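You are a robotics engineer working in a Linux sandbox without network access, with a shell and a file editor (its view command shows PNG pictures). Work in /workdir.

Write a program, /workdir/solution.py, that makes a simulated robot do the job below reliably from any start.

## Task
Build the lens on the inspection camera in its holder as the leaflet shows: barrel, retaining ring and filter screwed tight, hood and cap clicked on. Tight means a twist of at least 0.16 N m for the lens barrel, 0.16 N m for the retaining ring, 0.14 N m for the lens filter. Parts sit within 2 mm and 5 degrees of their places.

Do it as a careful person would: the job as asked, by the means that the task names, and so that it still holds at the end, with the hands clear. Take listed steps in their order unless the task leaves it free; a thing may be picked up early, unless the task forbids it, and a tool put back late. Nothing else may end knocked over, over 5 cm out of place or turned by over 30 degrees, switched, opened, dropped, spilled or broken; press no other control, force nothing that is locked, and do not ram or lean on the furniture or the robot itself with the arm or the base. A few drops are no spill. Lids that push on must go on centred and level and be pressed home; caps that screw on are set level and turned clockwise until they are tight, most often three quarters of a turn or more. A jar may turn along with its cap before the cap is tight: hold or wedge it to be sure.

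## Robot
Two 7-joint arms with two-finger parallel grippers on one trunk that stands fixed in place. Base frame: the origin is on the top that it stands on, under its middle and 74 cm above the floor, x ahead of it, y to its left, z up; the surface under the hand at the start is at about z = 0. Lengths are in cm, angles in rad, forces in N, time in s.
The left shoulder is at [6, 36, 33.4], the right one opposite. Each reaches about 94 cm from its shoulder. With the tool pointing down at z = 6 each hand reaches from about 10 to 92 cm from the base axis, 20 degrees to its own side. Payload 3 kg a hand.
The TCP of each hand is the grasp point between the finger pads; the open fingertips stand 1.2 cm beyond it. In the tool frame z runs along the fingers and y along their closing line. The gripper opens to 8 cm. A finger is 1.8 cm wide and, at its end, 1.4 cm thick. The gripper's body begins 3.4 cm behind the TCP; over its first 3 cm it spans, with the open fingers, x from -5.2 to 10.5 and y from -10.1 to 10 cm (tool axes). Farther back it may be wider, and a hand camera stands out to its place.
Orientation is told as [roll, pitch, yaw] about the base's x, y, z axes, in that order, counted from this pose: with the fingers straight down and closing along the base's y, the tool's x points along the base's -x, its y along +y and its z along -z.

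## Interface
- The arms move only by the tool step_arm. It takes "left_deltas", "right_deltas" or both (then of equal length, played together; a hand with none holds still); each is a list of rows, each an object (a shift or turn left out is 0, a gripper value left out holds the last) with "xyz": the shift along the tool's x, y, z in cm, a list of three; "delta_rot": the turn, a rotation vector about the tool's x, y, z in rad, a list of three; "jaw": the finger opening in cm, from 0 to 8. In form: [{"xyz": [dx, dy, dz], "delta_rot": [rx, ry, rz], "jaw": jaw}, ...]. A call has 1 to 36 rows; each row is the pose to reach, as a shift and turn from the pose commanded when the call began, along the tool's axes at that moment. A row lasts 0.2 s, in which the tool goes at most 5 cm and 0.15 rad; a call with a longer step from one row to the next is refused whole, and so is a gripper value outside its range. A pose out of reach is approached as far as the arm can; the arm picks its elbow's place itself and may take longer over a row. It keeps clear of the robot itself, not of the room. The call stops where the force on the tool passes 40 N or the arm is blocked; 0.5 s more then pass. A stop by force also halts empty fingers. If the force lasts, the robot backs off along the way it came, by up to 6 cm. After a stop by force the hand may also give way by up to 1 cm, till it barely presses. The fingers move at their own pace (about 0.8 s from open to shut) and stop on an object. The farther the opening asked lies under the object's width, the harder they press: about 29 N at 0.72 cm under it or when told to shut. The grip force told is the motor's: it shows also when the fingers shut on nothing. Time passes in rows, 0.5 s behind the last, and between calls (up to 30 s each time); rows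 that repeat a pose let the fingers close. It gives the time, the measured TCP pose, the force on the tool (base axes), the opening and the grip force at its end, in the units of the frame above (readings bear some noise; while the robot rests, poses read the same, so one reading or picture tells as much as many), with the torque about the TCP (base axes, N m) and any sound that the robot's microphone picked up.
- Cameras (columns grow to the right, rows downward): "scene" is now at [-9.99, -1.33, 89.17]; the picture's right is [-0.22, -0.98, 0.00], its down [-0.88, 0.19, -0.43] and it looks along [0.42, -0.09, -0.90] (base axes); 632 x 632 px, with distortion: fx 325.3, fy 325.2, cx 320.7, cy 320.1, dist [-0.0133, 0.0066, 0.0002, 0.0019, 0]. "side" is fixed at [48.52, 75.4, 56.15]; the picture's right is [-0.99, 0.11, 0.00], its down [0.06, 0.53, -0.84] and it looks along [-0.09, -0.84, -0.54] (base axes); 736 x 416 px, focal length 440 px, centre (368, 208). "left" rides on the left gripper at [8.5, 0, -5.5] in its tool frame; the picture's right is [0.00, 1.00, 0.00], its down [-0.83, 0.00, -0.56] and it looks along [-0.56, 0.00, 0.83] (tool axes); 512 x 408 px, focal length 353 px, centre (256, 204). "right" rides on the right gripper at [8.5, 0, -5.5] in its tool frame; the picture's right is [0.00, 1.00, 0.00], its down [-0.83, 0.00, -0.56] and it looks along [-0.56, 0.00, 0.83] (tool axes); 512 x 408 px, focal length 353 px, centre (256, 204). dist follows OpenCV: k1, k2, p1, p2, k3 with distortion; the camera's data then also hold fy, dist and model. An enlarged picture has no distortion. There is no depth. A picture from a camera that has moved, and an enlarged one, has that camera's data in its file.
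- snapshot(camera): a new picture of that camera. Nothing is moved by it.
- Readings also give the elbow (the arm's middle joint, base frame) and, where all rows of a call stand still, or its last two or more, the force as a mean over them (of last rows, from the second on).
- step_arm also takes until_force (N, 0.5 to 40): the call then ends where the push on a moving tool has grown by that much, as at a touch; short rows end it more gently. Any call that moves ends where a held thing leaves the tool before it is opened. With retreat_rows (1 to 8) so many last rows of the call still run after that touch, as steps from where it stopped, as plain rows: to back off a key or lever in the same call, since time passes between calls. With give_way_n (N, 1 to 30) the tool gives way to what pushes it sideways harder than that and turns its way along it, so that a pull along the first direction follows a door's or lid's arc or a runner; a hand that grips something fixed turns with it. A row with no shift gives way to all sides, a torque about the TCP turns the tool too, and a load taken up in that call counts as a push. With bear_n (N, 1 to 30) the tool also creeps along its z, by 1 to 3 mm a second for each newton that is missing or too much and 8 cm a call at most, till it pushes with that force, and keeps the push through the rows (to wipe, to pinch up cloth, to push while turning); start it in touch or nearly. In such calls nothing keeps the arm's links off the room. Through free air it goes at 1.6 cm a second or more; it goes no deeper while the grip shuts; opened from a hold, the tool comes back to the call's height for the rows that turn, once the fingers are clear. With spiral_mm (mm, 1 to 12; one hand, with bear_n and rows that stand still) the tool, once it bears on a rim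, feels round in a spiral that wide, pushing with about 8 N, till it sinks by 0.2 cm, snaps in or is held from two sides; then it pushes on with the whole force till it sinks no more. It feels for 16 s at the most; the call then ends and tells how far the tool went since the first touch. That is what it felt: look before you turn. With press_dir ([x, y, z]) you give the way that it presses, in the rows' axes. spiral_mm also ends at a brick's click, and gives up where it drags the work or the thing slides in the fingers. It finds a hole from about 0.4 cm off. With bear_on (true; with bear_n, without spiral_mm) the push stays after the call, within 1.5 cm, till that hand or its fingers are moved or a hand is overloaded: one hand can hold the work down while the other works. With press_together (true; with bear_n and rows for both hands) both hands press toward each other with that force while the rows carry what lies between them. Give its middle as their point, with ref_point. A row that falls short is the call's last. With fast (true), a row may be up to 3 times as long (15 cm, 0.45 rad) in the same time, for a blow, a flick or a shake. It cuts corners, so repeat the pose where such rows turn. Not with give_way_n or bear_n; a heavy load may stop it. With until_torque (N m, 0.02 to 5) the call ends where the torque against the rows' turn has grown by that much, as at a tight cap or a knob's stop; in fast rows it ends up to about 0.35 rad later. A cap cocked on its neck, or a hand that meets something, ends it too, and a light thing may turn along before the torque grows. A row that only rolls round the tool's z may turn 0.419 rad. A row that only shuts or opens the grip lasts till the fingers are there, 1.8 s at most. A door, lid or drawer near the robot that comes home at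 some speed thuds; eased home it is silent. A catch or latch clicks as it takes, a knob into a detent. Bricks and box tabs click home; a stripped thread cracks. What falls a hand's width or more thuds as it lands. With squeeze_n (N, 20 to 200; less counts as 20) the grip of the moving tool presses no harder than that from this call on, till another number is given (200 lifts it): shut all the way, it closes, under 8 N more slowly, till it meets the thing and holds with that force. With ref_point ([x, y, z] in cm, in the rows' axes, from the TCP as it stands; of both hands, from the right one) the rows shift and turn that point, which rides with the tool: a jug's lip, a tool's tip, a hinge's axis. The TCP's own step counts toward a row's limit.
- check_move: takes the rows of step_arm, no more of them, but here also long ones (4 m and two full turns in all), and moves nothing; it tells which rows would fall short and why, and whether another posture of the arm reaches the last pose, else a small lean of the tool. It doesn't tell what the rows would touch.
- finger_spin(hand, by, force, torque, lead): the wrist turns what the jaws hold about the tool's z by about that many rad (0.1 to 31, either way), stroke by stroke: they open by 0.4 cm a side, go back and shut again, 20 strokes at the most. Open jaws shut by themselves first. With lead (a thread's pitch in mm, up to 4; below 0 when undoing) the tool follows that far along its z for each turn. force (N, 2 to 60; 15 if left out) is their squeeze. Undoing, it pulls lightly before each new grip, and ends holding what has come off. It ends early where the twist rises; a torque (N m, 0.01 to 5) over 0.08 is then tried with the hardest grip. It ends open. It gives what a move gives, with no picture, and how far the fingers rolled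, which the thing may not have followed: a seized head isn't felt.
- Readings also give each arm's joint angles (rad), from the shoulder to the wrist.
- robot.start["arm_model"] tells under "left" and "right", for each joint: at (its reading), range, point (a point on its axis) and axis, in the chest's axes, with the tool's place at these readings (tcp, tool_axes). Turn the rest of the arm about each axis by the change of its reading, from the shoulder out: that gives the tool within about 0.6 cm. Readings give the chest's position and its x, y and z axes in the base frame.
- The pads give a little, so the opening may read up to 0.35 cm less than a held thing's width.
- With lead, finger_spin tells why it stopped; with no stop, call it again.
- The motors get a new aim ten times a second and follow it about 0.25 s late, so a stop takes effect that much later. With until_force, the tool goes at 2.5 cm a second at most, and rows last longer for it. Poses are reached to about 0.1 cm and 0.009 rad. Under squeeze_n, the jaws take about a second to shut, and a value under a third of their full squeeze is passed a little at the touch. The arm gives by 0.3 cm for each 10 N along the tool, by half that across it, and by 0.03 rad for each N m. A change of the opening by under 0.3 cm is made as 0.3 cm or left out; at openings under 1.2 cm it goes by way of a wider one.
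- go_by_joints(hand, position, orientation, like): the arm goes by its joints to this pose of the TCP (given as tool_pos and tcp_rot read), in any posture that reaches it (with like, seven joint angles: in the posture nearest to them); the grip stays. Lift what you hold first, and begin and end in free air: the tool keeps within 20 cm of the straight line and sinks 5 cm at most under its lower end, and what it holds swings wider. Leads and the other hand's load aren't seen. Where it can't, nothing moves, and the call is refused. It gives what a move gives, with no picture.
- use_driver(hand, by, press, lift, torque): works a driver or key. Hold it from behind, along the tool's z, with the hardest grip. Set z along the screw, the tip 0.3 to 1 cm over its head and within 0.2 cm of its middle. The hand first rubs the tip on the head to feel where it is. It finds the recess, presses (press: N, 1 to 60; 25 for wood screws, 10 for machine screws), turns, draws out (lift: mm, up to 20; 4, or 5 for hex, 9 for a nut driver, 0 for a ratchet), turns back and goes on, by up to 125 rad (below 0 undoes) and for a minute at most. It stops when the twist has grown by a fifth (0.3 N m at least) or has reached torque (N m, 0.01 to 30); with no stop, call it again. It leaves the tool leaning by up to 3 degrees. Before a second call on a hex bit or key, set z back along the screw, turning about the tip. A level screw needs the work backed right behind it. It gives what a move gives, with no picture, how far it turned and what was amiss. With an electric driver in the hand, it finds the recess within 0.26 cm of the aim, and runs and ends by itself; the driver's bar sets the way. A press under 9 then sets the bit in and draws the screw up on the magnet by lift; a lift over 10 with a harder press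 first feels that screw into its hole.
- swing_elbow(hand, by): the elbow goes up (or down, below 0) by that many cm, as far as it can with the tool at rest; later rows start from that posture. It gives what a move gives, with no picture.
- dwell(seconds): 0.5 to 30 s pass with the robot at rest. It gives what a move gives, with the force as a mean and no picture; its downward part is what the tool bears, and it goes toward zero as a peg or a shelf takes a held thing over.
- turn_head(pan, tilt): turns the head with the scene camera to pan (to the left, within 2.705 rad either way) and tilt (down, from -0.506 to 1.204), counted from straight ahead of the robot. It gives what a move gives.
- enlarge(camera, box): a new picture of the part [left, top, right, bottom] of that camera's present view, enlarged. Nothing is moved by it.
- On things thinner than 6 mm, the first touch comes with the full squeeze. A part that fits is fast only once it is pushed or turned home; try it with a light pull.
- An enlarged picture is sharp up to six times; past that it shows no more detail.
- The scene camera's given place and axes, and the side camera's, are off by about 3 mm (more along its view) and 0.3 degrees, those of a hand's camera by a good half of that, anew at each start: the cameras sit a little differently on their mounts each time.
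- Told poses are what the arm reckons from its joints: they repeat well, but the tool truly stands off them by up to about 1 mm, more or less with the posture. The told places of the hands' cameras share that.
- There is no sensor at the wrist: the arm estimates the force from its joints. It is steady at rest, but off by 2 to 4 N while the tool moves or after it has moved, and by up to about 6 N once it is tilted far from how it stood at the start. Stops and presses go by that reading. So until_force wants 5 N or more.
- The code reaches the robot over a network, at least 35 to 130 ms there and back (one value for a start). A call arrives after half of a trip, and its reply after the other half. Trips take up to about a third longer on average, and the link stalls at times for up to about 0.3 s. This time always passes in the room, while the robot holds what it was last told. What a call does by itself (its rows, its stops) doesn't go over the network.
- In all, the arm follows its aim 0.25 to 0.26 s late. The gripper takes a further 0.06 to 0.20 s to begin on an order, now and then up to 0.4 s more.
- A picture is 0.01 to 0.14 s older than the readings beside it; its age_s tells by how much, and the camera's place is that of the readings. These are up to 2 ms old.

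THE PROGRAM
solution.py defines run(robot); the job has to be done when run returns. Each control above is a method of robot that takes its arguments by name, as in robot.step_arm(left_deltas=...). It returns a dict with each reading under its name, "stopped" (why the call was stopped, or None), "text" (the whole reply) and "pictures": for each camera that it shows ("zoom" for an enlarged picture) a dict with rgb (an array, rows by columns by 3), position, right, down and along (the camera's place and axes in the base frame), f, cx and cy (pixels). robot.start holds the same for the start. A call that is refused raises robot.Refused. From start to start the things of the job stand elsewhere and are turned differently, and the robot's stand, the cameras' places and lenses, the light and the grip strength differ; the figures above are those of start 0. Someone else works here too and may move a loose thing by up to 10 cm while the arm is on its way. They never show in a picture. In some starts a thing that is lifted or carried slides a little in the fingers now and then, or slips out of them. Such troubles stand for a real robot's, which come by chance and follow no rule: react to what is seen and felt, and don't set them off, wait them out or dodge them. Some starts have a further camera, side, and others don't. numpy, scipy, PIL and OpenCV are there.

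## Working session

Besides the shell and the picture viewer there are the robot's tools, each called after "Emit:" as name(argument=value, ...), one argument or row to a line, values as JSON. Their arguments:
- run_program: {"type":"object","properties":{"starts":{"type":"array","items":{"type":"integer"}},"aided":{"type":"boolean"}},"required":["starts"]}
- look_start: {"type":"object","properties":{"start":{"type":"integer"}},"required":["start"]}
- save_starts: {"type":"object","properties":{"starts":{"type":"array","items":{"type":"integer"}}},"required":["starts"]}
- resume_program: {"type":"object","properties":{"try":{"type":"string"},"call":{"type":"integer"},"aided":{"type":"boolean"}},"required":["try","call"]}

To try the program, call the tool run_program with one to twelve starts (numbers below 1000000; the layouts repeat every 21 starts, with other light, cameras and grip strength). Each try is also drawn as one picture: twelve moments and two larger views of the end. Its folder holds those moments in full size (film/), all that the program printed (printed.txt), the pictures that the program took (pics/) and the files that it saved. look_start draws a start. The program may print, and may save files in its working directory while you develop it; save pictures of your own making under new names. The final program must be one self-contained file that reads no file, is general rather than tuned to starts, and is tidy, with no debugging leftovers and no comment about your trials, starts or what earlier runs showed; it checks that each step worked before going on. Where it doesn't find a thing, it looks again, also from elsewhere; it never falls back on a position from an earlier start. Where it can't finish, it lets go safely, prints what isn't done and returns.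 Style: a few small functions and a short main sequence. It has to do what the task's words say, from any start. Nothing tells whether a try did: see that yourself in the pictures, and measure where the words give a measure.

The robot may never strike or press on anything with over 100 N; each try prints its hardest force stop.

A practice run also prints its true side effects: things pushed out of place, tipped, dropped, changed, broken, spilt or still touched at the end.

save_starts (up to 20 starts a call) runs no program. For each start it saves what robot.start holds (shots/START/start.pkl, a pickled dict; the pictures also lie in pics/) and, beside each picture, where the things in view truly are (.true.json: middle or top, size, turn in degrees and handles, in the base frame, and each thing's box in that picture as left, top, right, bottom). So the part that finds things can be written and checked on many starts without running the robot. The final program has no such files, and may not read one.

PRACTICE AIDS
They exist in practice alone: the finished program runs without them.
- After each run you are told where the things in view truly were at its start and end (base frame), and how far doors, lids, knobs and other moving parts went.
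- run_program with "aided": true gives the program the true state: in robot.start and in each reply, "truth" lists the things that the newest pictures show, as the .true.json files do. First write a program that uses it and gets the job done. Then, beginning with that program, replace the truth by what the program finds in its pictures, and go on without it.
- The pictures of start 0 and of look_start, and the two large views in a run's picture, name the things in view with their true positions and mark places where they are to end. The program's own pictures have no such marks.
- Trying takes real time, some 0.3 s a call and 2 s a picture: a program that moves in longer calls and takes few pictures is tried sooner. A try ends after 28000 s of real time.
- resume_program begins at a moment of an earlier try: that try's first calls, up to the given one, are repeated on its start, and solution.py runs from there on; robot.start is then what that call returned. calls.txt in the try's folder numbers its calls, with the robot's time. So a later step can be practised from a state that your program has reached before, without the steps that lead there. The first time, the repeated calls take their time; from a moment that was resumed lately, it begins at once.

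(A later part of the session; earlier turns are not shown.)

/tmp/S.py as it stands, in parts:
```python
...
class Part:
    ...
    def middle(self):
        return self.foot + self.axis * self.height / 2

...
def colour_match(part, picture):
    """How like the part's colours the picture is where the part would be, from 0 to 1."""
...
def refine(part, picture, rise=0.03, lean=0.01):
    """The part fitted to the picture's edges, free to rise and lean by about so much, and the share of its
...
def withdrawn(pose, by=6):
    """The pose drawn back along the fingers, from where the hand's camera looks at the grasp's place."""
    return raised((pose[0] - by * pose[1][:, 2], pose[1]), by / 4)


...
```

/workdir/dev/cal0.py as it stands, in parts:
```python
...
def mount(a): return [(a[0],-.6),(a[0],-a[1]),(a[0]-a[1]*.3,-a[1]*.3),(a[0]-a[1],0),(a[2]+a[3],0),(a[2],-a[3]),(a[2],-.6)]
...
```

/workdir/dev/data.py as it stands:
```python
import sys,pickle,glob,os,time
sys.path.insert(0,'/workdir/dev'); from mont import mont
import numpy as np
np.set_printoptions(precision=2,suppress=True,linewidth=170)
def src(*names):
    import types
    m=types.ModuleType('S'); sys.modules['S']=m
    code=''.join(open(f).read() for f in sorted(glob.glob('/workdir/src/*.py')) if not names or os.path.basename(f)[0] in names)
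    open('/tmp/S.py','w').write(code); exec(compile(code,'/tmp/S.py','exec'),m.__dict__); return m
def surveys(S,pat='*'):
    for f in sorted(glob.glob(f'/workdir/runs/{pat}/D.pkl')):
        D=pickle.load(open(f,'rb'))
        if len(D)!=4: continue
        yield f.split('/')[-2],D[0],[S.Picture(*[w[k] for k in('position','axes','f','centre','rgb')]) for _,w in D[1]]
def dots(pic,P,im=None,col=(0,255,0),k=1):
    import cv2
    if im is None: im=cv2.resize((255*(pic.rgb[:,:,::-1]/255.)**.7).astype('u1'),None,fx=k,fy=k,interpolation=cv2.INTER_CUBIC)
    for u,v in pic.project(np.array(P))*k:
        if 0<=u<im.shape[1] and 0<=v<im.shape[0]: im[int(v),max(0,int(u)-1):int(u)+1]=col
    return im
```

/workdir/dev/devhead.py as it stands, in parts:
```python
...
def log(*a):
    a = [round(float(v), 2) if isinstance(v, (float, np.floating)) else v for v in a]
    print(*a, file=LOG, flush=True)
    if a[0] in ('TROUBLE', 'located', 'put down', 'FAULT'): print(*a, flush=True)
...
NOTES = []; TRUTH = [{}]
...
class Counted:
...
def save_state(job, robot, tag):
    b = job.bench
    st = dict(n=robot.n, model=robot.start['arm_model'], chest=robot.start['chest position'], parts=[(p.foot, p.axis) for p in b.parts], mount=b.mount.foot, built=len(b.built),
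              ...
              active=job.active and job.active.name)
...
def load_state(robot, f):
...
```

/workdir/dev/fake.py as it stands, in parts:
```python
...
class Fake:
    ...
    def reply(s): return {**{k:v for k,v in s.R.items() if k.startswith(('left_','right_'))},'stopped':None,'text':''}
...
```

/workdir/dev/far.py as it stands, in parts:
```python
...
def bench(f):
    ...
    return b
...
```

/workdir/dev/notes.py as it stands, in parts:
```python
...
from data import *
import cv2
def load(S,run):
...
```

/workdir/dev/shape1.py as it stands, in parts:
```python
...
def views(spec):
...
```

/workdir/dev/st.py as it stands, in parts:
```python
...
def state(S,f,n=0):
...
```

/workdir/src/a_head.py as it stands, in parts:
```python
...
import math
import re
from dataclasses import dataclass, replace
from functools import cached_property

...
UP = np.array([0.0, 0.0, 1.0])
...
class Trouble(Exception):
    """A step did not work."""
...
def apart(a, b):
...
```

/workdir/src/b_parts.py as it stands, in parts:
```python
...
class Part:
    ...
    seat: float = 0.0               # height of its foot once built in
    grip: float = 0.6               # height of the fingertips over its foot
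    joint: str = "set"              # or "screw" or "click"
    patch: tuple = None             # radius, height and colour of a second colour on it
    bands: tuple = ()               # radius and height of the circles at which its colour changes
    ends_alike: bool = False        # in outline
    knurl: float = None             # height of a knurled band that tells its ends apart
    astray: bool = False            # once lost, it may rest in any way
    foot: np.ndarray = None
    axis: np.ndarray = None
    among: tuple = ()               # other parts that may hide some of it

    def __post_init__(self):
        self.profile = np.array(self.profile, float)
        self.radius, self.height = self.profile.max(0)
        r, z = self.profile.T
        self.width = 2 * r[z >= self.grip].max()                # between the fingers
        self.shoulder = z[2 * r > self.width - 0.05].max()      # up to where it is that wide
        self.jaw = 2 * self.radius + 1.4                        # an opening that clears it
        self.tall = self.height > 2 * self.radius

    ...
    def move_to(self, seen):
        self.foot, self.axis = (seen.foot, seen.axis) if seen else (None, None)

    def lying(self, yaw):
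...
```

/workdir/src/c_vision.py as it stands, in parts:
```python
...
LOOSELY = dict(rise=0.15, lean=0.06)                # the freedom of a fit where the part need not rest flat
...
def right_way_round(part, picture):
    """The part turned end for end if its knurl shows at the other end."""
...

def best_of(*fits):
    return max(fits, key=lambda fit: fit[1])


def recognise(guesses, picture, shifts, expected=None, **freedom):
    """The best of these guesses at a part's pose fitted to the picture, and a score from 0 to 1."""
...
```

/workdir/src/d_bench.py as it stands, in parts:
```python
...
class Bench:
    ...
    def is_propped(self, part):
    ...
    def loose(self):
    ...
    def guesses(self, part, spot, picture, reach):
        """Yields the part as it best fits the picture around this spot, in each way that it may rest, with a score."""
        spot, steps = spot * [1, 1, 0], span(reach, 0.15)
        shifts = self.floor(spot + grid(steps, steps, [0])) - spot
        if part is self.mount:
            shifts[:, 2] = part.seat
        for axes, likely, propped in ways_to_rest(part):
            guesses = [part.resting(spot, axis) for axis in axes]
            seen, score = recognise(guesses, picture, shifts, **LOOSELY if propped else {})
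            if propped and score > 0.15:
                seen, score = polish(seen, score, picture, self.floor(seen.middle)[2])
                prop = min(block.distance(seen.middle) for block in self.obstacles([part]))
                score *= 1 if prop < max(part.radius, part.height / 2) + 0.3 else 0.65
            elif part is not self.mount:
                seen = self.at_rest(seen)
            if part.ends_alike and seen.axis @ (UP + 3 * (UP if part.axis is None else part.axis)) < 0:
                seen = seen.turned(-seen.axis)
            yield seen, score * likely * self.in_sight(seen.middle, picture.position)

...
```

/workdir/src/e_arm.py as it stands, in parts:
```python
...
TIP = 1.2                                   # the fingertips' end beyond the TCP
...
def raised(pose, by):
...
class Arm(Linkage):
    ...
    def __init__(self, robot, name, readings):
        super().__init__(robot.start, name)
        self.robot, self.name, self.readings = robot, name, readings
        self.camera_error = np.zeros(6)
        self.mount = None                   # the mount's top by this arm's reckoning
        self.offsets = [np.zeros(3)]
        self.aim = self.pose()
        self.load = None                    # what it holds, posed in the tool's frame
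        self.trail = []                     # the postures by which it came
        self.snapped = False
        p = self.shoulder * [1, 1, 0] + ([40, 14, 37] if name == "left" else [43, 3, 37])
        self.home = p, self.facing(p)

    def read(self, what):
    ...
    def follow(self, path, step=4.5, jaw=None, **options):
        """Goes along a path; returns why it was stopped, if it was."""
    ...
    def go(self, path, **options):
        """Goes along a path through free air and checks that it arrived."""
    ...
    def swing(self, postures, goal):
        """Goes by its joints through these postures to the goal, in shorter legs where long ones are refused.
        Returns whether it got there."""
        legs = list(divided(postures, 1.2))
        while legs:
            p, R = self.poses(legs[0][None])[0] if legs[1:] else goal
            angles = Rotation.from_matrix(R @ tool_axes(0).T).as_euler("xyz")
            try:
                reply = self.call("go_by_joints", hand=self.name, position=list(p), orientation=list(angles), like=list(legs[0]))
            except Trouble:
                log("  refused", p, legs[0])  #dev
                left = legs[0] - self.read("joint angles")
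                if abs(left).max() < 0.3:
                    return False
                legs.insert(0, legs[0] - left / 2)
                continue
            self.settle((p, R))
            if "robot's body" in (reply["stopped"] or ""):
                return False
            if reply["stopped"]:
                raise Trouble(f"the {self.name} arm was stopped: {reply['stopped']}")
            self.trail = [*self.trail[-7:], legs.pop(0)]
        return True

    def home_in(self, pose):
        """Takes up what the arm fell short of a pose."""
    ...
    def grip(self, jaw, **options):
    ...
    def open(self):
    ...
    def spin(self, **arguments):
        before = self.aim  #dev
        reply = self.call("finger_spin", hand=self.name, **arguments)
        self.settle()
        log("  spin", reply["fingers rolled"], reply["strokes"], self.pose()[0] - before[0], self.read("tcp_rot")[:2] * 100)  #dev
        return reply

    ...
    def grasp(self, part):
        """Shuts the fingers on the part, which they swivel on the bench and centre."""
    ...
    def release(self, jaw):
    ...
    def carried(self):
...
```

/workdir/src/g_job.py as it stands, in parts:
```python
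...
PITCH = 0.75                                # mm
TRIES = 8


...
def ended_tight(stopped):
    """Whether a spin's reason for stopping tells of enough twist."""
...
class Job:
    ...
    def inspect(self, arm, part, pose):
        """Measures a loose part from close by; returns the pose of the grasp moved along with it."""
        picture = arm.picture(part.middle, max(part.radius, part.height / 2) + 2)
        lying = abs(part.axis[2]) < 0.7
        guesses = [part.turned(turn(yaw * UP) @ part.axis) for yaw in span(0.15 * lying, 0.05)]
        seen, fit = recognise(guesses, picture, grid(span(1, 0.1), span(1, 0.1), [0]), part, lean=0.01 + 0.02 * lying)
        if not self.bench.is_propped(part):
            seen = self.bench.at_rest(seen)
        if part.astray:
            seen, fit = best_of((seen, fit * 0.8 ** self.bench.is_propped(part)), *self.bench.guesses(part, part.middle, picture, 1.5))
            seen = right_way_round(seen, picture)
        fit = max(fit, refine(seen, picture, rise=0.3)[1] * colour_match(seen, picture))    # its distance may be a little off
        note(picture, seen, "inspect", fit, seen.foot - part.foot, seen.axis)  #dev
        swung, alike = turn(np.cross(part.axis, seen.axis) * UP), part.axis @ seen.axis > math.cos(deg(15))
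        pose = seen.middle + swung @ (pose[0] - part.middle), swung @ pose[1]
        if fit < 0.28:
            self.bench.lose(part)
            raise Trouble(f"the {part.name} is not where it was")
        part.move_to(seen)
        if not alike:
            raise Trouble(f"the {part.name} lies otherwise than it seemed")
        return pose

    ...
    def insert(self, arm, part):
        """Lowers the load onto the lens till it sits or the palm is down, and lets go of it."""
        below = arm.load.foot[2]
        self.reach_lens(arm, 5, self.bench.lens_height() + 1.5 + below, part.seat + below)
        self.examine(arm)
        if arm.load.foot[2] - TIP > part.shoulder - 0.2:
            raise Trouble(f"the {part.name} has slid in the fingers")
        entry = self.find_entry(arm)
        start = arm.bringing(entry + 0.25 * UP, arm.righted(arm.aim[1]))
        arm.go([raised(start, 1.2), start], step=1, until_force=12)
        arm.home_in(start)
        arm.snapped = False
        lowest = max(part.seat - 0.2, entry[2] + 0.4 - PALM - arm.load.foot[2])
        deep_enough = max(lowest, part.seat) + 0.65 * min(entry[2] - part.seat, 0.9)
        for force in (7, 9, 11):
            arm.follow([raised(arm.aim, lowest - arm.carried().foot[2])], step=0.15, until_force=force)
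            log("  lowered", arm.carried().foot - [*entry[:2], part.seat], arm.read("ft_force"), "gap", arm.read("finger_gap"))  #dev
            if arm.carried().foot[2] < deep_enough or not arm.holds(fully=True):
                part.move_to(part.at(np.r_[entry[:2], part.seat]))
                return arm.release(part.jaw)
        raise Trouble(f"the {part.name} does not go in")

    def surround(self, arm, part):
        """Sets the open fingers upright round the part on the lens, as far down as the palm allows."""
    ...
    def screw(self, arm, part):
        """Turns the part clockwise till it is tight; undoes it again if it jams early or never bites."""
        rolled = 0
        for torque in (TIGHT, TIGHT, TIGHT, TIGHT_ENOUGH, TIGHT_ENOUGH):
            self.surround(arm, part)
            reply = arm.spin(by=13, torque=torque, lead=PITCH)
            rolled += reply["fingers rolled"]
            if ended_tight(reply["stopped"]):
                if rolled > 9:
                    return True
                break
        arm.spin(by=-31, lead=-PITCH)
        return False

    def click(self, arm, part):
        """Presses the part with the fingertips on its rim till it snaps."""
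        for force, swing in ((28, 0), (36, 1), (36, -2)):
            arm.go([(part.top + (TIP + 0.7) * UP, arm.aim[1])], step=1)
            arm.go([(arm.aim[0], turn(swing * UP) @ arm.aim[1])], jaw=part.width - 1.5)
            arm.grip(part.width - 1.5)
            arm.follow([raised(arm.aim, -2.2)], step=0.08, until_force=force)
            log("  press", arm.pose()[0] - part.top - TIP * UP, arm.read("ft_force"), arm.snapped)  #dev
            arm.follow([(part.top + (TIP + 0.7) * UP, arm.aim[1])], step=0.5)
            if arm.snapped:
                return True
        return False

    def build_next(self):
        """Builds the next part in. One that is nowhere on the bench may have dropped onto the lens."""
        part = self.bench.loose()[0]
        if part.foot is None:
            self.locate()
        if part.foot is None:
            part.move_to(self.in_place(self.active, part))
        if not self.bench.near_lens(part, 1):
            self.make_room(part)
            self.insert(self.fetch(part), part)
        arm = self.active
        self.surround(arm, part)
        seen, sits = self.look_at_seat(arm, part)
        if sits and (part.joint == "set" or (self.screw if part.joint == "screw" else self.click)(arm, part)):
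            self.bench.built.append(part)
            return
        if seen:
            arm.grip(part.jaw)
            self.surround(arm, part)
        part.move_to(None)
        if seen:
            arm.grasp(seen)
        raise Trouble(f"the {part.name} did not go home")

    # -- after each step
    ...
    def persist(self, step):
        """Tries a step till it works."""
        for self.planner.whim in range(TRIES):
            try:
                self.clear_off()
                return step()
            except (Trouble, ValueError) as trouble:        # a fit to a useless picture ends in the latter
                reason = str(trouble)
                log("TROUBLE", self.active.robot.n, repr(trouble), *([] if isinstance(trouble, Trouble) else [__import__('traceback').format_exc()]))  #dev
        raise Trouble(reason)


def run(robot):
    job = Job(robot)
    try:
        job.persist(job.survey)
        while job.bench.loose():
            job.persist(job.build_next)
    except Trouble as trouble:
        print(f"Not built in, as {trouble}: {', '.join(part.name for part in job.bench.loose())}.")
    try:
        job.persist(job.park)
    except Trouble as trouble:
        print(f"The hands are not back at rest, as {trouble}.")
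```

View /workdir/runs/047_start43/film.png

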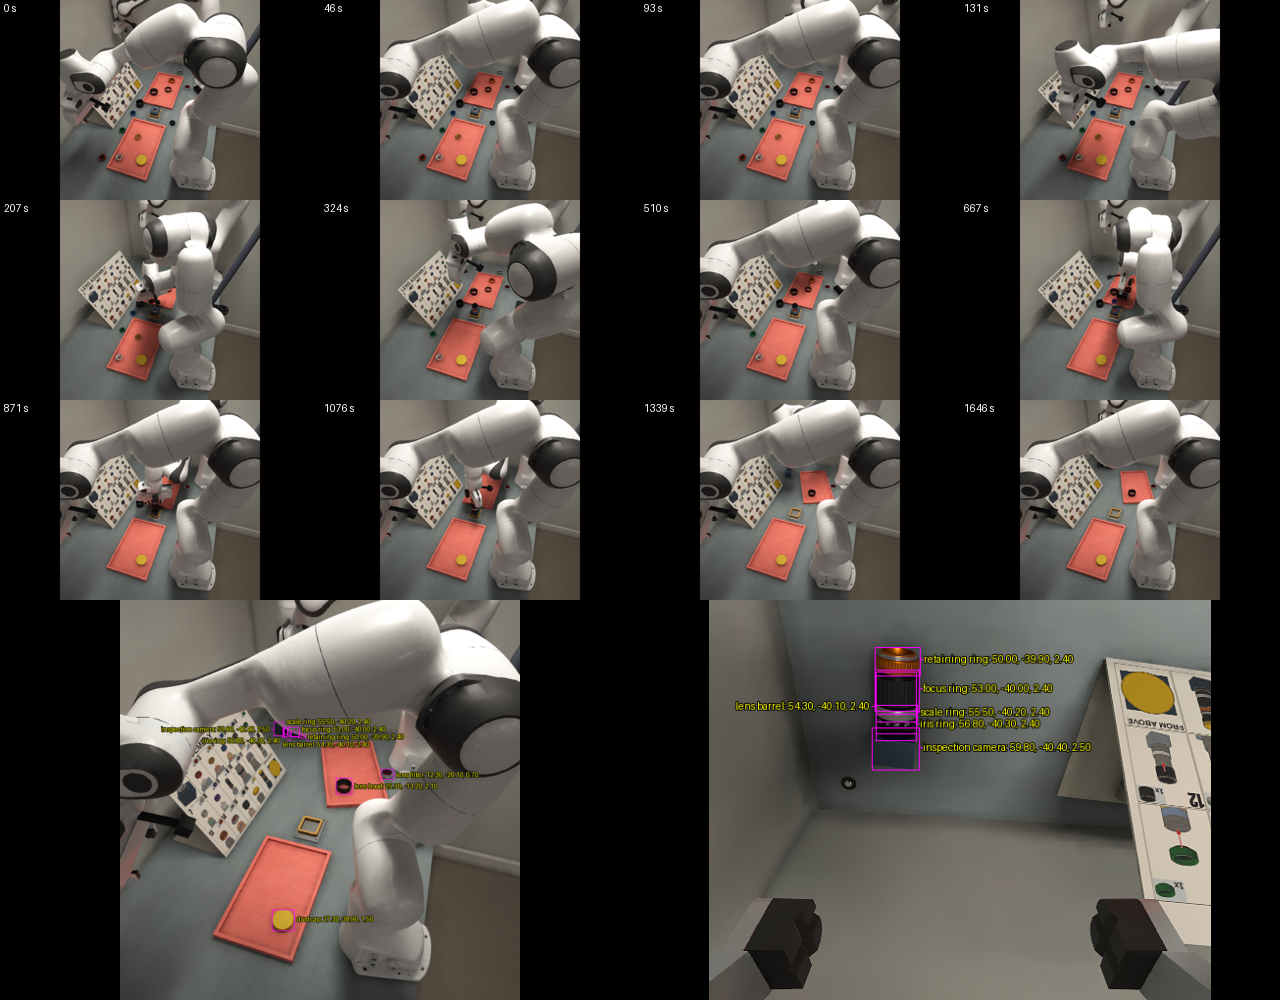

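```bash
cd /workdir && grep -n -A32 "FAULT drop long spacer" runs/047_start48/log.txt | cut -c1-220; echo; grep -n -A20 "FAULT drop aperture" runs/047_start61/log.txt | cut -c1-220; echo; grep -n -A22 "FAULT drop short spacer .34" runs/047_start58/log.txt | cut -c1-220; grep -h "spin" runs/046*/log.txt | grep -v '!' | awk '{print $2}' | paste - - | head -30
```

```text
79:FAULT drop long spacer [25.21 46.73 10.06] [-0.01  0.03  1.  ]
80-TROUBLE 359 Trouble('dropped (injected)')
81-no way to viewpoint right 40 46 45 10
82-no way to viewpoint right 22 50 90 0
83-no way to viewpoint right 24 54 0 55
84-located 33 [] [('long spacer', array([25.66, 45.77,  2.76]), array([-0.04,  0.51, -0.86]), np.float64(0.51))]
85-take long spacer left twist 0.97 z [-0.17 -0.44 -0.88] jaw 4.8 awkward 3 [25.78 45.81  3.66]
86-  [40] inspect long spacer 0.71 [-0.16  1.2  -2.03] [ 0.   -0.64  0.77] | true [25.7, 45.9] [0.3, 4.2] 39 seen [25.54 45.94] 1.51
87-TROUBLE 465 Trouble('the long spacer lies otherwise than it seemed')
88-take long spacer left twist 0.99 z [-0.06  0.34 -0.94] jaw 4.8 awkward 4.7 [25.54 45.31  2.96]
89-  [41] inspect long spacer 0.61 [ 0.03 -1.5   1.75] [ 0.01  0.68 -0.74] | true [25.7, 45.9] [0.3, 4.2] 39 seen [25.57 45.62] 3.26
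90-TROUBLE 472 Trouble('the long spacer lies otherwise than it seemed')
91-take long spacer left twist -2.14 z [-0.09  0.19 -0.98] jaw 4.8 awkward 3 [25.56 45.05  3.22]
92-  [42] inspect long spacer 0.65 [ 0.01  1.44 -1.62] [-0.   -0.63  0.78] | true [25.7, 45.9] [0.3, 4.2] 39 seen [25.57 45.89] 1.65
93-TROUBLE 481 Trouble('the long spacer lies otherwise than it seemed')
94-take long spacer left twist 0.99 z [-0.06  0.33 -0.94] jaw 4.8 awkward 4.7 [25.57 45.27  3.11]
95-  [43] inspect long spacer 0.6 [-0.05 -1.18  1.45] [ 0.04  0.7  -0.71] | true [25.7, 45.9] [0.3, 4.2] 39 seen [25.56 45.9 ] 3.09
96-TROUBLE 489 Trouble('the long spacer lies otherwise than it seemed')
97-take long spacer left twist 1.09 z [ 0.04 -0.13 -0.99] jaw 4.8 awkward 3 [25.52 45.69  3.37]
98-  [44] inspect long spacer 0.62 [ 0.09  0.91 -1.57] [-0.03 -0.44  0.9 ] | true [25.7, 45.9] [0.3, 4.2] 39 seen [25.58 45.78] 1.52
99-TROUBLE 497 Trouble('the long spacer lies otherwise than it seemed')
100-take long spacer left twist -2.5 z [ 0.03  0.44 -0.9 ] jaw 4.8 awkward 1.0 [25.56 45.38  3.13]
101-  [45] inspect long spacer 0.74 [-0.01  0.29  0.14] [-0.   -0.63  0.77] | true [25.7, 45.9] [0.3, 4.2] 39 seen [25.6 45.9] 1.66
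102-  [46] inspect long spacer 0.72 [-0.   -0.02 -0.02] [-0.   -0.63  0.78] | true [25.7, 45.9] [0.3, 4.2] 39 seen [25.59 45.89] 1.64
103-  down [-0.08  0.05 -0.05]
104-  gap 3.27 21.0
105-  [47] held long spacer 0.56 [-0.14  0.03 -0.02] [ 1.34 -1.2  -0.29] | free 0.63 [-0.11  0.03 -0.12] [ 3.31 -1.42 -0.67] gap 3.27 | true [25.6, 45.7] [2.8, 6.9] 35 seen [25.47 45.77] 4.15
106-  [48] held long spacer 0.62 [-0.04  0.05 -0.04] [ 1.64 -0.92 -0.35] | free 0.65 [-0.01  0.05 -0.13] [ 3.44 -1.01 -0.7 ] gap 3.27 | true [50.1, 42.0] [1.9, 4.0] 4 seen [49.95 42.07] 2.06
107-put down -0.0 [ 0.23  0.02 -0.97] [49.81 41.98  1.64] axis [-0. -0.  1.] fall 0
108-   ! 523 step_arm stopped in row 8 (left hand): touch
109-  set [ 0.01  0.06 -0.01]
110-take long spacer left twist -1.36 z [ 0.  0. -1.] jaw 4.8 awkward 0.0 [50.  42.   1.8]
111-  [49] inspect long spacer 0.71 [0.13 0.08 0.  ] [0. 0. 1.] | true [50.2, 42.0] [0.0, 1.8] 0 seen [50.13 42.08] 0.0

73:FAULT drop aperture stop [32.62 12.83  7.92] [0. 0. 1.]
74-TROUBLE 347 Trouble('dropped (injected)')
75-no way to viewpoint right 40 46 45 10
76-no way to viewpoint right 22 50 90 0
77-no way to viewpoint right 24 54 0 55
78-located 41 [] [('aperture stop', array([32.62, 12.54,  1.45]), array([0., 0., 1.]), np.float64(0.48))]
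79-take aperture stop left twist -0.85 z [ 0.  0. -1.] jaw 4.8 awkward 0.0 [32.62 12.54  2.6 ]
80-  [37] inspect aperture stop 0.46 [-0.19  0.31  1.75] [ 0.   -0.5  -0.87] | true [32.4, 12.3] [0.6, 2.7] 11 seen [32.44 12.53] 2.55
81-TROUBLE 459 Trouble('the aperture stop lies otherwise than it seemed')
82-take aperture stop right twist -0.8 z [-0.18  0.01 -0.98] jaw 4.8 awkward 3.0 [32.43 13.07  2.94]
83-  [38] inspect aperture stop 0.62 [-0.06 -0.58 -1.69] [0.   0.17 0.98] | true [32.4, 12.3] [0.6, 2.7] 11 seen [32.38 12.39] 0.86
84-TROUBLE 467 Trouble('the aperture stop lies otherwise than it seemed')
85-take aperture stop left twist -0.85 z [-0.   -0.17 -0.98] jaw 4.8 awkward 1.0 [32.39 12.59  2.64]
86-  [39] inspect aperture stop 0.56 [ 0.07 -0.14  0.02] [0.   0.19 0.98] | true [32.4, 12.3] [0.6, 2.7] 11 seen [32.45 12.26] 0.89
87-  [40] inspect aperture stop 0.68 [-0.01 -0.02  0.04] [-0.01  0.23  0.97] | true [32.4, 12.3] [0.6, 2.7] 11 seen [32.44 12.26] 0.93
88-  down [ 0.02 -0.05 -0.01]
89-  gap 3.26 23.4
90-  [41] held aperture stop 0.66 [ 0.13 -0.03 -0.08] [-1.47 -0.53 -0.06] | free 0.7 [-0.   -0.03  0.26] [-6.91 -0.53  0.01] gap 3.26 | true [32.4, 12.4] [3.2, 5.2] 11 seen [32.46 12.4 ] 3.54
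91-  [42] held aperture stop 0.66 [ 0.    0.05 -0.03] [-1.28 -0.03 -0.06] | free 0.71 [ 0.07  0.05 -0.08] [-2.59  0.07 -0.09] gap 3.26 | true [34.0, 24.0] [2.8, 4.2] 2 seen [34.05 24.08] 2.83
92-put down 0.0 [-0.06  0.02 -1.  ] [34.08 23.97  2.5 ] axis [ 0. -0.  1.] fall 0
93-  set [0.05 0.03 0.01]

33:FAULT drop short spacer [34.47 18.07  7.36] [ 0. -0.  1.]
34-TROUBLE 236 Trouble('dropped (injected)')
35-no way to viewpoint right 40 46 45 10
36-no way to viewpoint right 22 50 90 0
37-no way to viewpoint right 24 54 0 55
38-located 41 [] [('short spacer', array([34.33, 17.64,  1.51]), array([-0.16,  0.68,  0.72]), np.float64(0.49))]
39-take short spacer left twist -0.99 z [ 0.  0. -1.] jaw 4.8 awkward 4.5 [34.43 17.24  2.95]
40-  [19] inspect short spacer 0.76 [0.04 0.99 0.13] [-0.01 -0.89  0.45] | true [34.5, 17.6] [-0.6, 3.7] 63 seen [34.47 17.69] 1.21
41-TROUBLE 347 Trouble('the short spacer lies otherwise than it seemed')
42-take short spacer left twist 2.13 z [-0.   -0.23 -0.97] jaw 4.8 awkward 8.63 [34.47 17.71  2.17]
43-  [20] inspect short spacer 0.7 [-0.06 -0.03  0.11] [-0.   -0.9   0.44] | true [34.5, 17.6] [-0.6, 3.7] 63 seen [34.41 17.66] 1.31
44-  [21] inspect short spacer 0.62 [ 0.02  0.04 -0.02] [ 0.01 -0.9   0.44] | true [34.5, 17.6] [-0.6, 3.7] 63 seen [34.44 17.7 ] 1.29
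45-  down [ 0.01 -0.03 -0.03]
46-  gap 3.26 23.2
47-  [22] held short spacer 0.56 [-0.17  0.    0.07] [-0.94 -0.31 -3.64] | free 0.7 [-0.21  0.01  0.35] [ -7.91  -0.92 -18.73] gap 3.26 | true [34.4, 17.7] [2.0, 6.1] 59 seen [34.41 17.79] 3.71
48-FAULT drop short spacer [50.6  38.3  16.17] [ 0.15 -0.78  0.61]
49-   ~ 366 heard: thud
50-TROUBLE 367 Trouble('dropped (injected)')
51-no way to viewpoint right 40 46 45 10
52-no way to viewpoint right 22 50 90 0
53-no way to viewpoint right 24 54 0 55
54-located 42 [] [('short spacer', array([49.41, 39.92,  0.6 ]), array([0., 0., 1.]), np.float64(0.44))]
55-take short spacer left twist -2.18 z [ 0.  0. -1.] jaw 4.8 awkward 0.0 [49.41 39.92  1.8 ]
13.0	11.89
13.0	12.27
13.0	5.88
13.0	11.82
13.0	12.27
13.0	5.88
13.0	11.87
13.0	11.76
13.0	6.04
13.0	12.32
13.0	11.99
13.0	5.86
13.0	11.89
13.0	11.99
13.0	5.1
13.0	11.94
13.0	11.94
13.0	5.86
```

```bash
cd /workdir/dev && COLS=4 SC=0.8 python3 notes.py 047_start48 40 41 42 43 44 45 46 && cat > t63.py <<'EOF'
from st import *
import notes,time
S=src()
for run,stf,lay,idx in (('047_start48','state_5',6,range(40,47)),('047_start61','state_3',19,range(37,41)),('047_start58','state_1',16,range(19,22))):
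    r,job,st=state(S,f'/workdir/runs/{run}/{stf}.pkl',lay); b=job.bench
    N=notes.load(S,run)
    print(run)
    for i in idx:
        p=N[i][1]
        row=[]
        for j in idx:
            s,f=S.refine(p,N[j][2],**S.LOOSELY); row.append(f*S.colour_match(s,N[j][2]))
        print(i,p.axis.round(2),p.middle.round(2),np.round(row,2))
EOF
python3 t63.py
```

```text
047_start48
40 [ 0.   -0.64  0.77] [25.54 45.94  2.2 ] [0.71 0.57 0.53 0.58 0.59 0.76 0.61]
41 [ 0.01  0.68 -0.74] [25.57 45.62  2.6 ] [0.2  0.61 0.45 0.56 0.52 0.12 0.18]
42 [-0.   -0.63  0.78] [25.57 45.89  2.35] [0.71 0.57 0.64 0.6  0.6  0.75 0.72]
43 [ 0.04  0.7  -0.71] [25.56 45.9   2.45] [0.13 0.61 0.09 0.59 0.37 0.08 0.06]
44 [-0.03 -0.44  0.9 ] [25.58 45.78  2.33] [0.41 0.41 0.27 0.41 0.64 0.3  0.34]
45 [-0.   -0.63  0.77] [25.6  45.9   2.35] [0.71 0.58 0.64 0.58 0.61 0.74 0.73]
46 [-0.   -0.63  0.78] [25.59 45.89  2.34] [0.71 0.59 0.65 0.58 0.61 0.74 0.73]
047_start61
37 [ 0.   -0.5  -0.87] [32.44 12.53  1.99] [0.55 0.44 0.45 0.47]
38 [0.   0.17 0.98] [32.38 12.39  1.5 ] [0.66 0.62 0.63 0.44]
39 [0.   0.19 0.98] [32.45 12.26  1.52] [0.64 0.47 0.62 0.68]
40 [-0.01  0.23  0.97] [32.44 12.26  1.56] [0.64 0.62 0.62 0.68]
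047_start58
19 [-0.01 -0.89  0.45] [34.47 17.69  1.48] [0.76 0.7  0.62]
20 [-0.   -0.9   0.44] [34.41 17.66  1.58] [0.7  0.7  0.62]
21 [ 0.01 -0.9   0.44] [34.44 17.7   1.56] [0.7  0.7  0.62]
```

View /workdir/out/n.png

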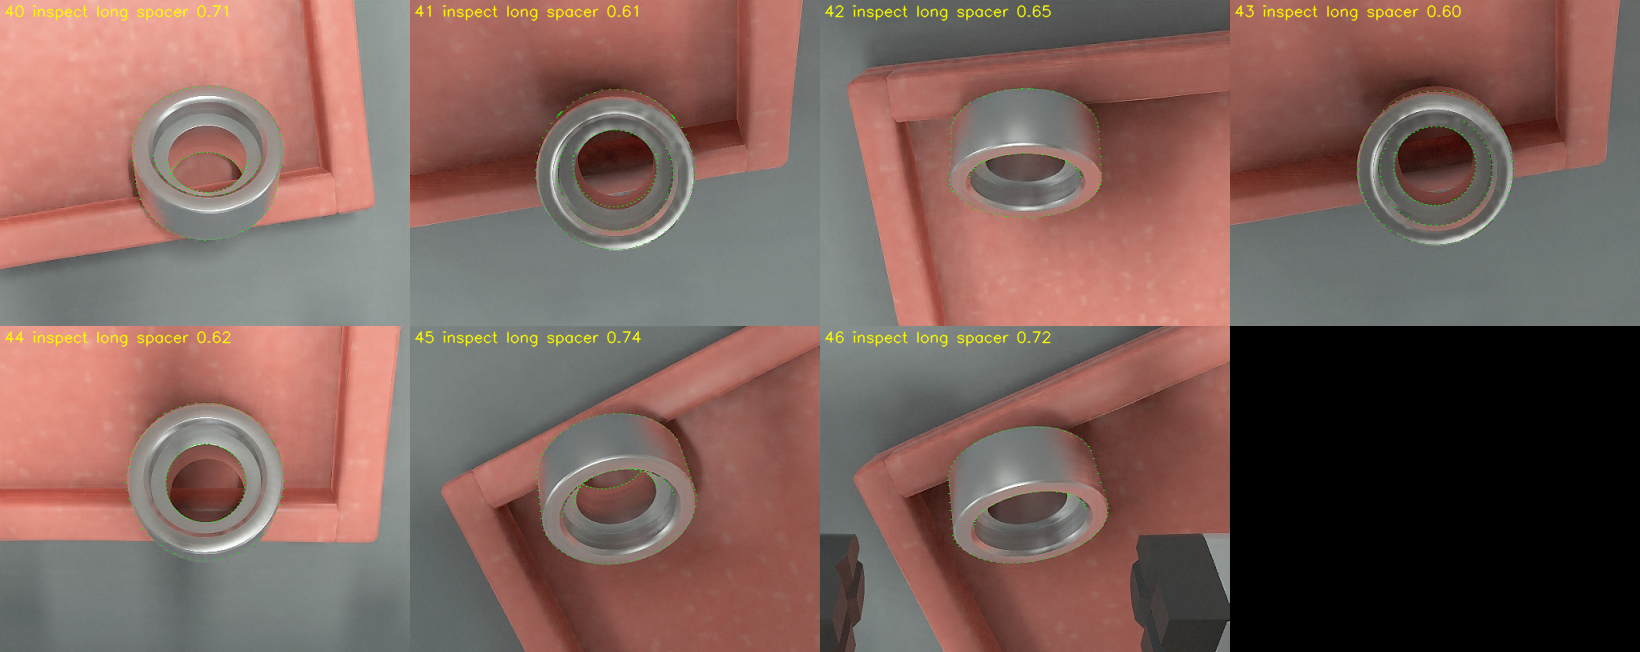

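```bash
cd /workdir && grep -h "~ " runs/04[5-7]*/log.txt | sed 's/.*~ [0-9]* //' | cut -c1-80 | sort | uniq -c; grep -h -B3 "heard: .*snap" runs/046_start40/log.txt | cut -c1-150; grep -h "finger_spin" runs/*/log.txt | sed 's/.*finger_spin//' | sed 's/[0-9.]\+/N/g' | sort | uniq -c
cp -r src old/src_v10 && python3 - <<'EOF'
def sub(p, pairs):
    s=open(p).read()
    for old,new in pairs:
        assert s.count(old)==1,(p,old,s.count(old))
        s=s.replace(old,new)
    open(p,'w').write(s)
sub('src/a_head.py',[("import re\nfrom dataclasses","import re\nfrom contextlib import suppress\nfrom dataclasses")])
sub('src/b_parts.py',[
("""    foot: np.ndarray = None
""","""    engaged: bool = False           # turned or pressed on: lifting it might lift the camera out of its holder
    foot: np.ndarray = None
"""),
("""    among: tuple = ()               # other parts that may hide some of it
""","""    among: tuple = ()               # other parts that may hide some of it
    views: tuple = ()               # close pictures of it where it rests now
"""),
("""        self.foot, self.axis = (seen.foot, seen.axis) if seen else (None, None)
""","""        self.foot, self.axis, self.views = (seen.foot, seen.axis, self.views) if seen else (None, None, ())
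"""),
])
sub('src/c_vision.py',[
("""def best_of(*fits):
""","""def likeness(part, picture, **freedom):
    \"\"\"How well the part explains the picture in outline and colour, from 0 to 1.\"\"\"
    return refine(part, picture, **freedom)[1] * colour_match(part, picture)


def best_of(*fits):
""")])
sub('src/d_bench.py',[
("""            seen, score = recognise(guesses, picture, shifts, **LOOSELY if propped else {})
""","""            expected = part if propped and part.foot is not None and apart(part.middle, spot) < 1 else None
            seen, score = recognise(guesses, picture, shifts, expected, **LOOSELY if propped else {})
""")])
sub('src/e_arm.py',[
("""        self.snapped = False
""","""        self.snapped = False                # a part was heard to click on
        self.knocks = 0                     # how often it met something where the way seemed free
"""),
("""            if reply["stopped"]:
                raise Trouble(f"the {self.name} arm was stopped""","""            if reply["stopped"]:
                self.knocks += "held thing" not in reply["stopped"]
                raise Trouble(f"the {self.name} arm was stopped"""),
("""        log("  spin", reply["fingers rolled"], reply["strokes"],""","""        log("  spin", reply["fingers rolled"], reply["strokes"], "gap", self.read("finger_gap"),"""),
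])
sub('src/g_job.py',[
("TRIES = 8\n","TRIES = 12\n"),
("""            seen, fit = best_of((seen, fit * 0.8 ** self.bench.is_propped(part)), *self.bench.guesses(part, part.middle, picture, 1.5))
            seen = right_way_round(seen, picture)
        fit = max(fit, refine(seen, picture, rise=0.3)[1] * colour_match(seen, picture))    # its distance may be a little off
""","""            fits = [(seen, fit * 0.8 ** self.bench.is_propped(part)), *self.bench.guesses(part, part.middle, picture, 1.5)]
            seen, fit = max(fits, key=lambda found: found[1] + sum(likeness(found[0], view, **LOOSELY) for view in part.views))
            seen, part.views = right_way_round(seen, picture), (*part.views[-2:], picture)
        fit = max(fit, likeness(seen, picture, rise=0.3))   # its distance may be a little off
"""),
("""        arm.home_in(start)
        arm.snapped = False
""","""        arm.home_in(start)
"""),
('''        """Turns the part clockwise till it is tight; undoes it again if it jams early or never bites."""
        rolled = 0
''','''        """Turns the part clockwise till it is tight, and right off again if it jams early or never bites."""
        rolled = 0
'''),
("""            if ended_tight(reply["stopped"]):
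                if rolled > 9:
                    return True
                break
        arm.spin(by=-31, lead=-PITCH)
        return False
""","""            if ended_tight(reply["stopped"]):
                if rolled > 9:
                    return
                break
        for _ in range(4):
            if part.engaged:
                self.surround(arm, part)
                part.engaged = " off" not in (arm.spin(by=-13, lead=-PITCH)["stopped"] or "")
        arm.grip(part.jaw)
        raise Trouble(f"the {part.name} does not screw on")
"""),
("""            if arm.snapped:
                return True
        return False
""","""            if arm.snapped:
                return
        arm.grip(part.jaw)
        raise Trouble(f"the {part.name} does not click on")

    def take_off(self, arm, part, seen):
        \"\"\"Takes hold of a part that sits badly on the lens, if it is there at all.\"\"\"
        if seen:
            arm.grip(part.jaw)
            self.surround(arm, part)
        part.move_to(None)
        if seen:
            arm.grasp(seen)
"""),
("""        if sits and (part.joint == "set" or (self.screw if part.joint == "screw" else self.click)(arm, part)):
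            self.bench.built.append(part)
            return
        if seen:
            arm.grip(part.jaw)
            self.surround(arm, part)
        part.move_to(None)
        if seen:
            arm.grasp(seen)
        raise Trouble(f"the {part.name} did not go home")
""","""        if not (sits or part.engaged or arm.snapped):
            self.take_off(arm, part, seen)
            raise Trouble(f"the {part.name} did not go home")
        if part.joint != "set":
            part.engaged = True
            (self.screw if part.joint == "screw" else self.click)(arm, part)
        self.bench.built.append(part)
        arm.snapped = False
"""),
('''        """Tries a step till it works."""
''','''        """Tries a step till it works, unless the arms keep meeting things."""
'''),
("""#dev
        raise Trouble(reason)
""","""#dev
            if sum(arm.knocks for arm in self.arms) > 2:
                break
        raise Trouble(reason)

    def let_go(self):
        \"\"\"Lowers what the hand still holds till it touches, and leaves it there.\"\"\"
        arm = self.active
        if arm.load:
            arm.follow([raised(arm.aim, -arm.carried().lowest)], step=0.3, until_force=6)
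            arm.release(arm.load.jaw)
            arm.go([withdrawn(arm.aim)], step=1, until_force=12)

    def give_up(self):
        for step in (self.clear_off, self.let_go, self.park):
            with suppress(Trouble, ValueError):
                step()
"""),
("""            job.persist(job.build_next)
    except Trouble as trouble:
        print(f"Not built in, as {trouble}: {', '.join(part.name for part in job.bench.loose())}.")
    try:
        job.persist(job.park)
    except Trouble as trouble:
        print(f"The hands are not back at rest, as {trouble}.")
""","""            job.persist(job.build_next)
        job.persist(job.park)
    except Trouble as trouble:
        job.give_up()
        print(f"Stopped, as {trouble}. Not built in: {', '.join(part.name for part in job.bench.loose()) or 'nothing'}.")
"""),
])
EOF
cat > dev/r4.py <<'EOF'


_tight = ended_tight; SPOILT = set()
_screw, _click, _look = Job.screw, Job.click, Job.look_at_seat
def screw(self, arm, part):
    """practice only: the first tight end of each screw looks like an early jam"""
    spin = arm.spin
    def short(**a):
        r = dict(spin(**a))
        if a['by'] > 0 and part.name not in SPOILT: r['fingers rolled'] = 1.0
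        if a['by'] < 0: log('FAULT undo', r['stopped'], '|', r['text'].split('\n')[-3:])
        return r
    arm.spin = short
    try: return _screw(self, arm, part)
    finally: SPOILT.add(part.name); del arm.spin
def click(self, arm, part):
    """practice only: the hood's first presses are cut short"""
    if part.name == 'lens hood' and part.name not in SPOILT:
        SPOILT.add(part.name); log('FAULT click')
        arm.go([(part.top + (TIP + 0.7) * UP, arm.aim[1])], step=1); arm.grip(part.width - 1.5); arm.grip(part.jaw)
        raise Trouble('no click (injected)')
    return _click(self, arm, part)
LIFTED = set()
def look(self, arm, part):
    seen, sits = _look(self, arm, part)
    if part.name in SPOILT and part.name not in LIFTED and part.name != 'retaining ring':
        LIFTED.add(part.name); log('FAULT sits badly', part.name, 'engaged', part.engaged); return seen, False
    return seen, sits
Job.screw, Job.click, Job.look_at_seat = screw, click, look


def run(robot):
    robot = Counted(robot); t0 = time.time()
    job = load_state(robot, '/workdir/dev/state.pkl') if robot.start['clock'] > 1 else Job(robot)
    try:
        if job.bench.mount.foot is None:
            job.persist(job.survey); save_state(job, robot, 0)
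        while job.bench.loose():
            job.persist(job.build_next); save_state(job, robot, len(job.bench.built))
        job.persist(job.park)
    except Trouble as trouble:
        job.give_up(); print("GAVE UP", trouble)
    finally:
        save_state(job, robot, 'end')
        pickle.dump(NOTES, open('notes.pkl', 'wb'))
    print("END calls", robot.n, "real", round(time.time() - t0), "cpu", round(time.process_time()))
EOF
dev/mk.sh r4; grep STATE runs/046_start40/log.txt | sed -n 7,10p; cp runs/046_start40/state_7.pkl dev/state.pkl
```

```text
     18 heard: snap
     10 heard: thud
   ! 675 step_arm stopped in row 7 (left hand): touch
  lowered [ 0.06 -0.02  0.12] [0.5 1.5 2.7] gap 5.33
  [93] seat lens hood 0.8 [-0.01 -0.04 -0.05] [-0.24  0.24] | true [30.8, 2.2] [14.2, 16.8] 0 seen [30.83  2.05] 14.15
   ~ 682 heard: snap
--
   ! 711 step_arm stopped in row 7 (left hand): touch
  lowered [ 0.02 -0.13  0.17] [0.7 1.8 1.7] gap 5.19
  [98] seat dust cap 0.86 [ 0.02 -0.05  0.  ] [-0.27  0.24] | true [30.8, 2.2] [16.4, 17.7] 0 seen [30.85  2.04] 16.32
   ~ 718 heard: snap
      3  the grip shut on nothing
      3  the jaws are shut, and hold nothing
     61  the twist at the wrist rose to the torque asked for
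built
STATE 6 call 405 clock 404.8
STATE 7 call 433 clock 433.3
STATE 8 call 500 clock 642.4
STATE 9 call 527 clock 674.0
```

Emit:
resume_program(
  try="046_start40",
  call=433,
  aided=true,
)

```text
start 40: the program ran to its end; ended at 2026 s after 436 calls; force stops 0; side effects: none; picture: runs/048_start40/film.png
truly, at the start (base frame, cm): rear lens cell middle [37.3, 2.2, 0.7], turned 57.0 degrees; short spacer middle [36.3, 17.8, 1.4], turned -18.0 degrees; second lens cell middle [44.9, 47.8, 0.8], turned 46.0 degrees; aperture stop middle [18.5, 28.3, 0.7], turned -3.0 degrees; third lens cell middle [44.3, 29.5, 0.7], turned 0.0 degrees; long spacer middle [44.4, 20.2, 0.9], turned 5.0 degrees; front lens cell middle [54.9, 35.3, 0.8], turned 99.0 degrees; iris ring middle [45.6, 0.4, 0.7], turned 15.0 degrees; scale ring middle [25.6, -19.7, 1.4], turned 148.0 degrees; focus ring middle [51.0, -19.2, 1.8], turned -160.0 degrees; lens barrel middle [37.8, -46.2, 2.2], turned 140.0 degrees; retaining ring middle [14.5, -0.1, 1.0], turned -161.0 degrees; lens filter middle [15.5, -17.2, 0.7], turned 175.0 degrees; lens hood middle [28.9, -32.4, 2.1], turned -119.0 degrees; dust cap middle [26.7, 29.3, 1.5], turned 23.0 degrees; leaflet middle [60.5, 7.4, 13.3], turned -90.0 degrees
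truly, at the end (base frame, cm): rear lens cell middle [30.8, 2.2, 5.5], turned 104.0 degrees; short spacer middle [30.8, 2.1, 6.4], turned -39.0 degrees; second lens cell middle [30.8, 2.1, 7.4], turned -24.0 degrees; aperture stop middle [30.8, 2.1, 8.4], turned 75.0 degrees; third lens cell middle [30.8, 2.1, 9.4], turned -47.0 degrees; long spacer middle [30.8, 2.1, 10.6], turned -44.0 degrees; front lens cell middle [30.8, 2.2, 11.9], turned 99.0 degrees; iris ring middle [30.8, 2.1, 6.0], turned 49.0 degrees; scale ring middle [30.8, 2.2, 7.3], turned -166.0 degrees; focus ring middle [30.8, 2.2, 9.7], turned -124.0 degrees; lens barrel middle [30.8, 2.2, 8.5], turned -125.0 degrees; retaining ring middle [30.8, 2.2, 12.7], turned 28.0 degrees; lens filter middle [30.8, 2.2, 13.8], turned 113.0 degrees; lens hood middle [30.8, 2.2, 15.4], turned -72.0 degrees; dust cap middle [30.8, 2.2, 16.9], turned -11.0 degrees; kit tray middle [32.0, -22.3, 0.9], turned -90.0 degrees
put down -1.05 [-0.77 -0.6  -0.22] [ 36.03 -47.98   6.26] axis [-0. -0.  1.] fall 0
TROUBLE 506 Trouble('the lens barrel does not screw on')
TROUBLE 512 Trouble('the lens barrel did not go home')
put down -0.0 [-0.01  0.02 -1.  ] [32.08 18.09  7.85] axis [ 0. -0.  1.] fall 0
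TROUBLE 682 Trouble('the retaining ring does not screw on')
TROUBLE 727 Trouble('the lens filter does not screw on')
TROUBLE 733 Trouble('the lens filter did not go home')
put down -0.0 [ 0.01 -0.01 -1.  ] [29.99 18.01  2.22] axis [ 0. -0.  1.] fall 0
TROUBLE 817 Trouble('no click (injected)')
END calls 867 real 4114 cpu 130
```

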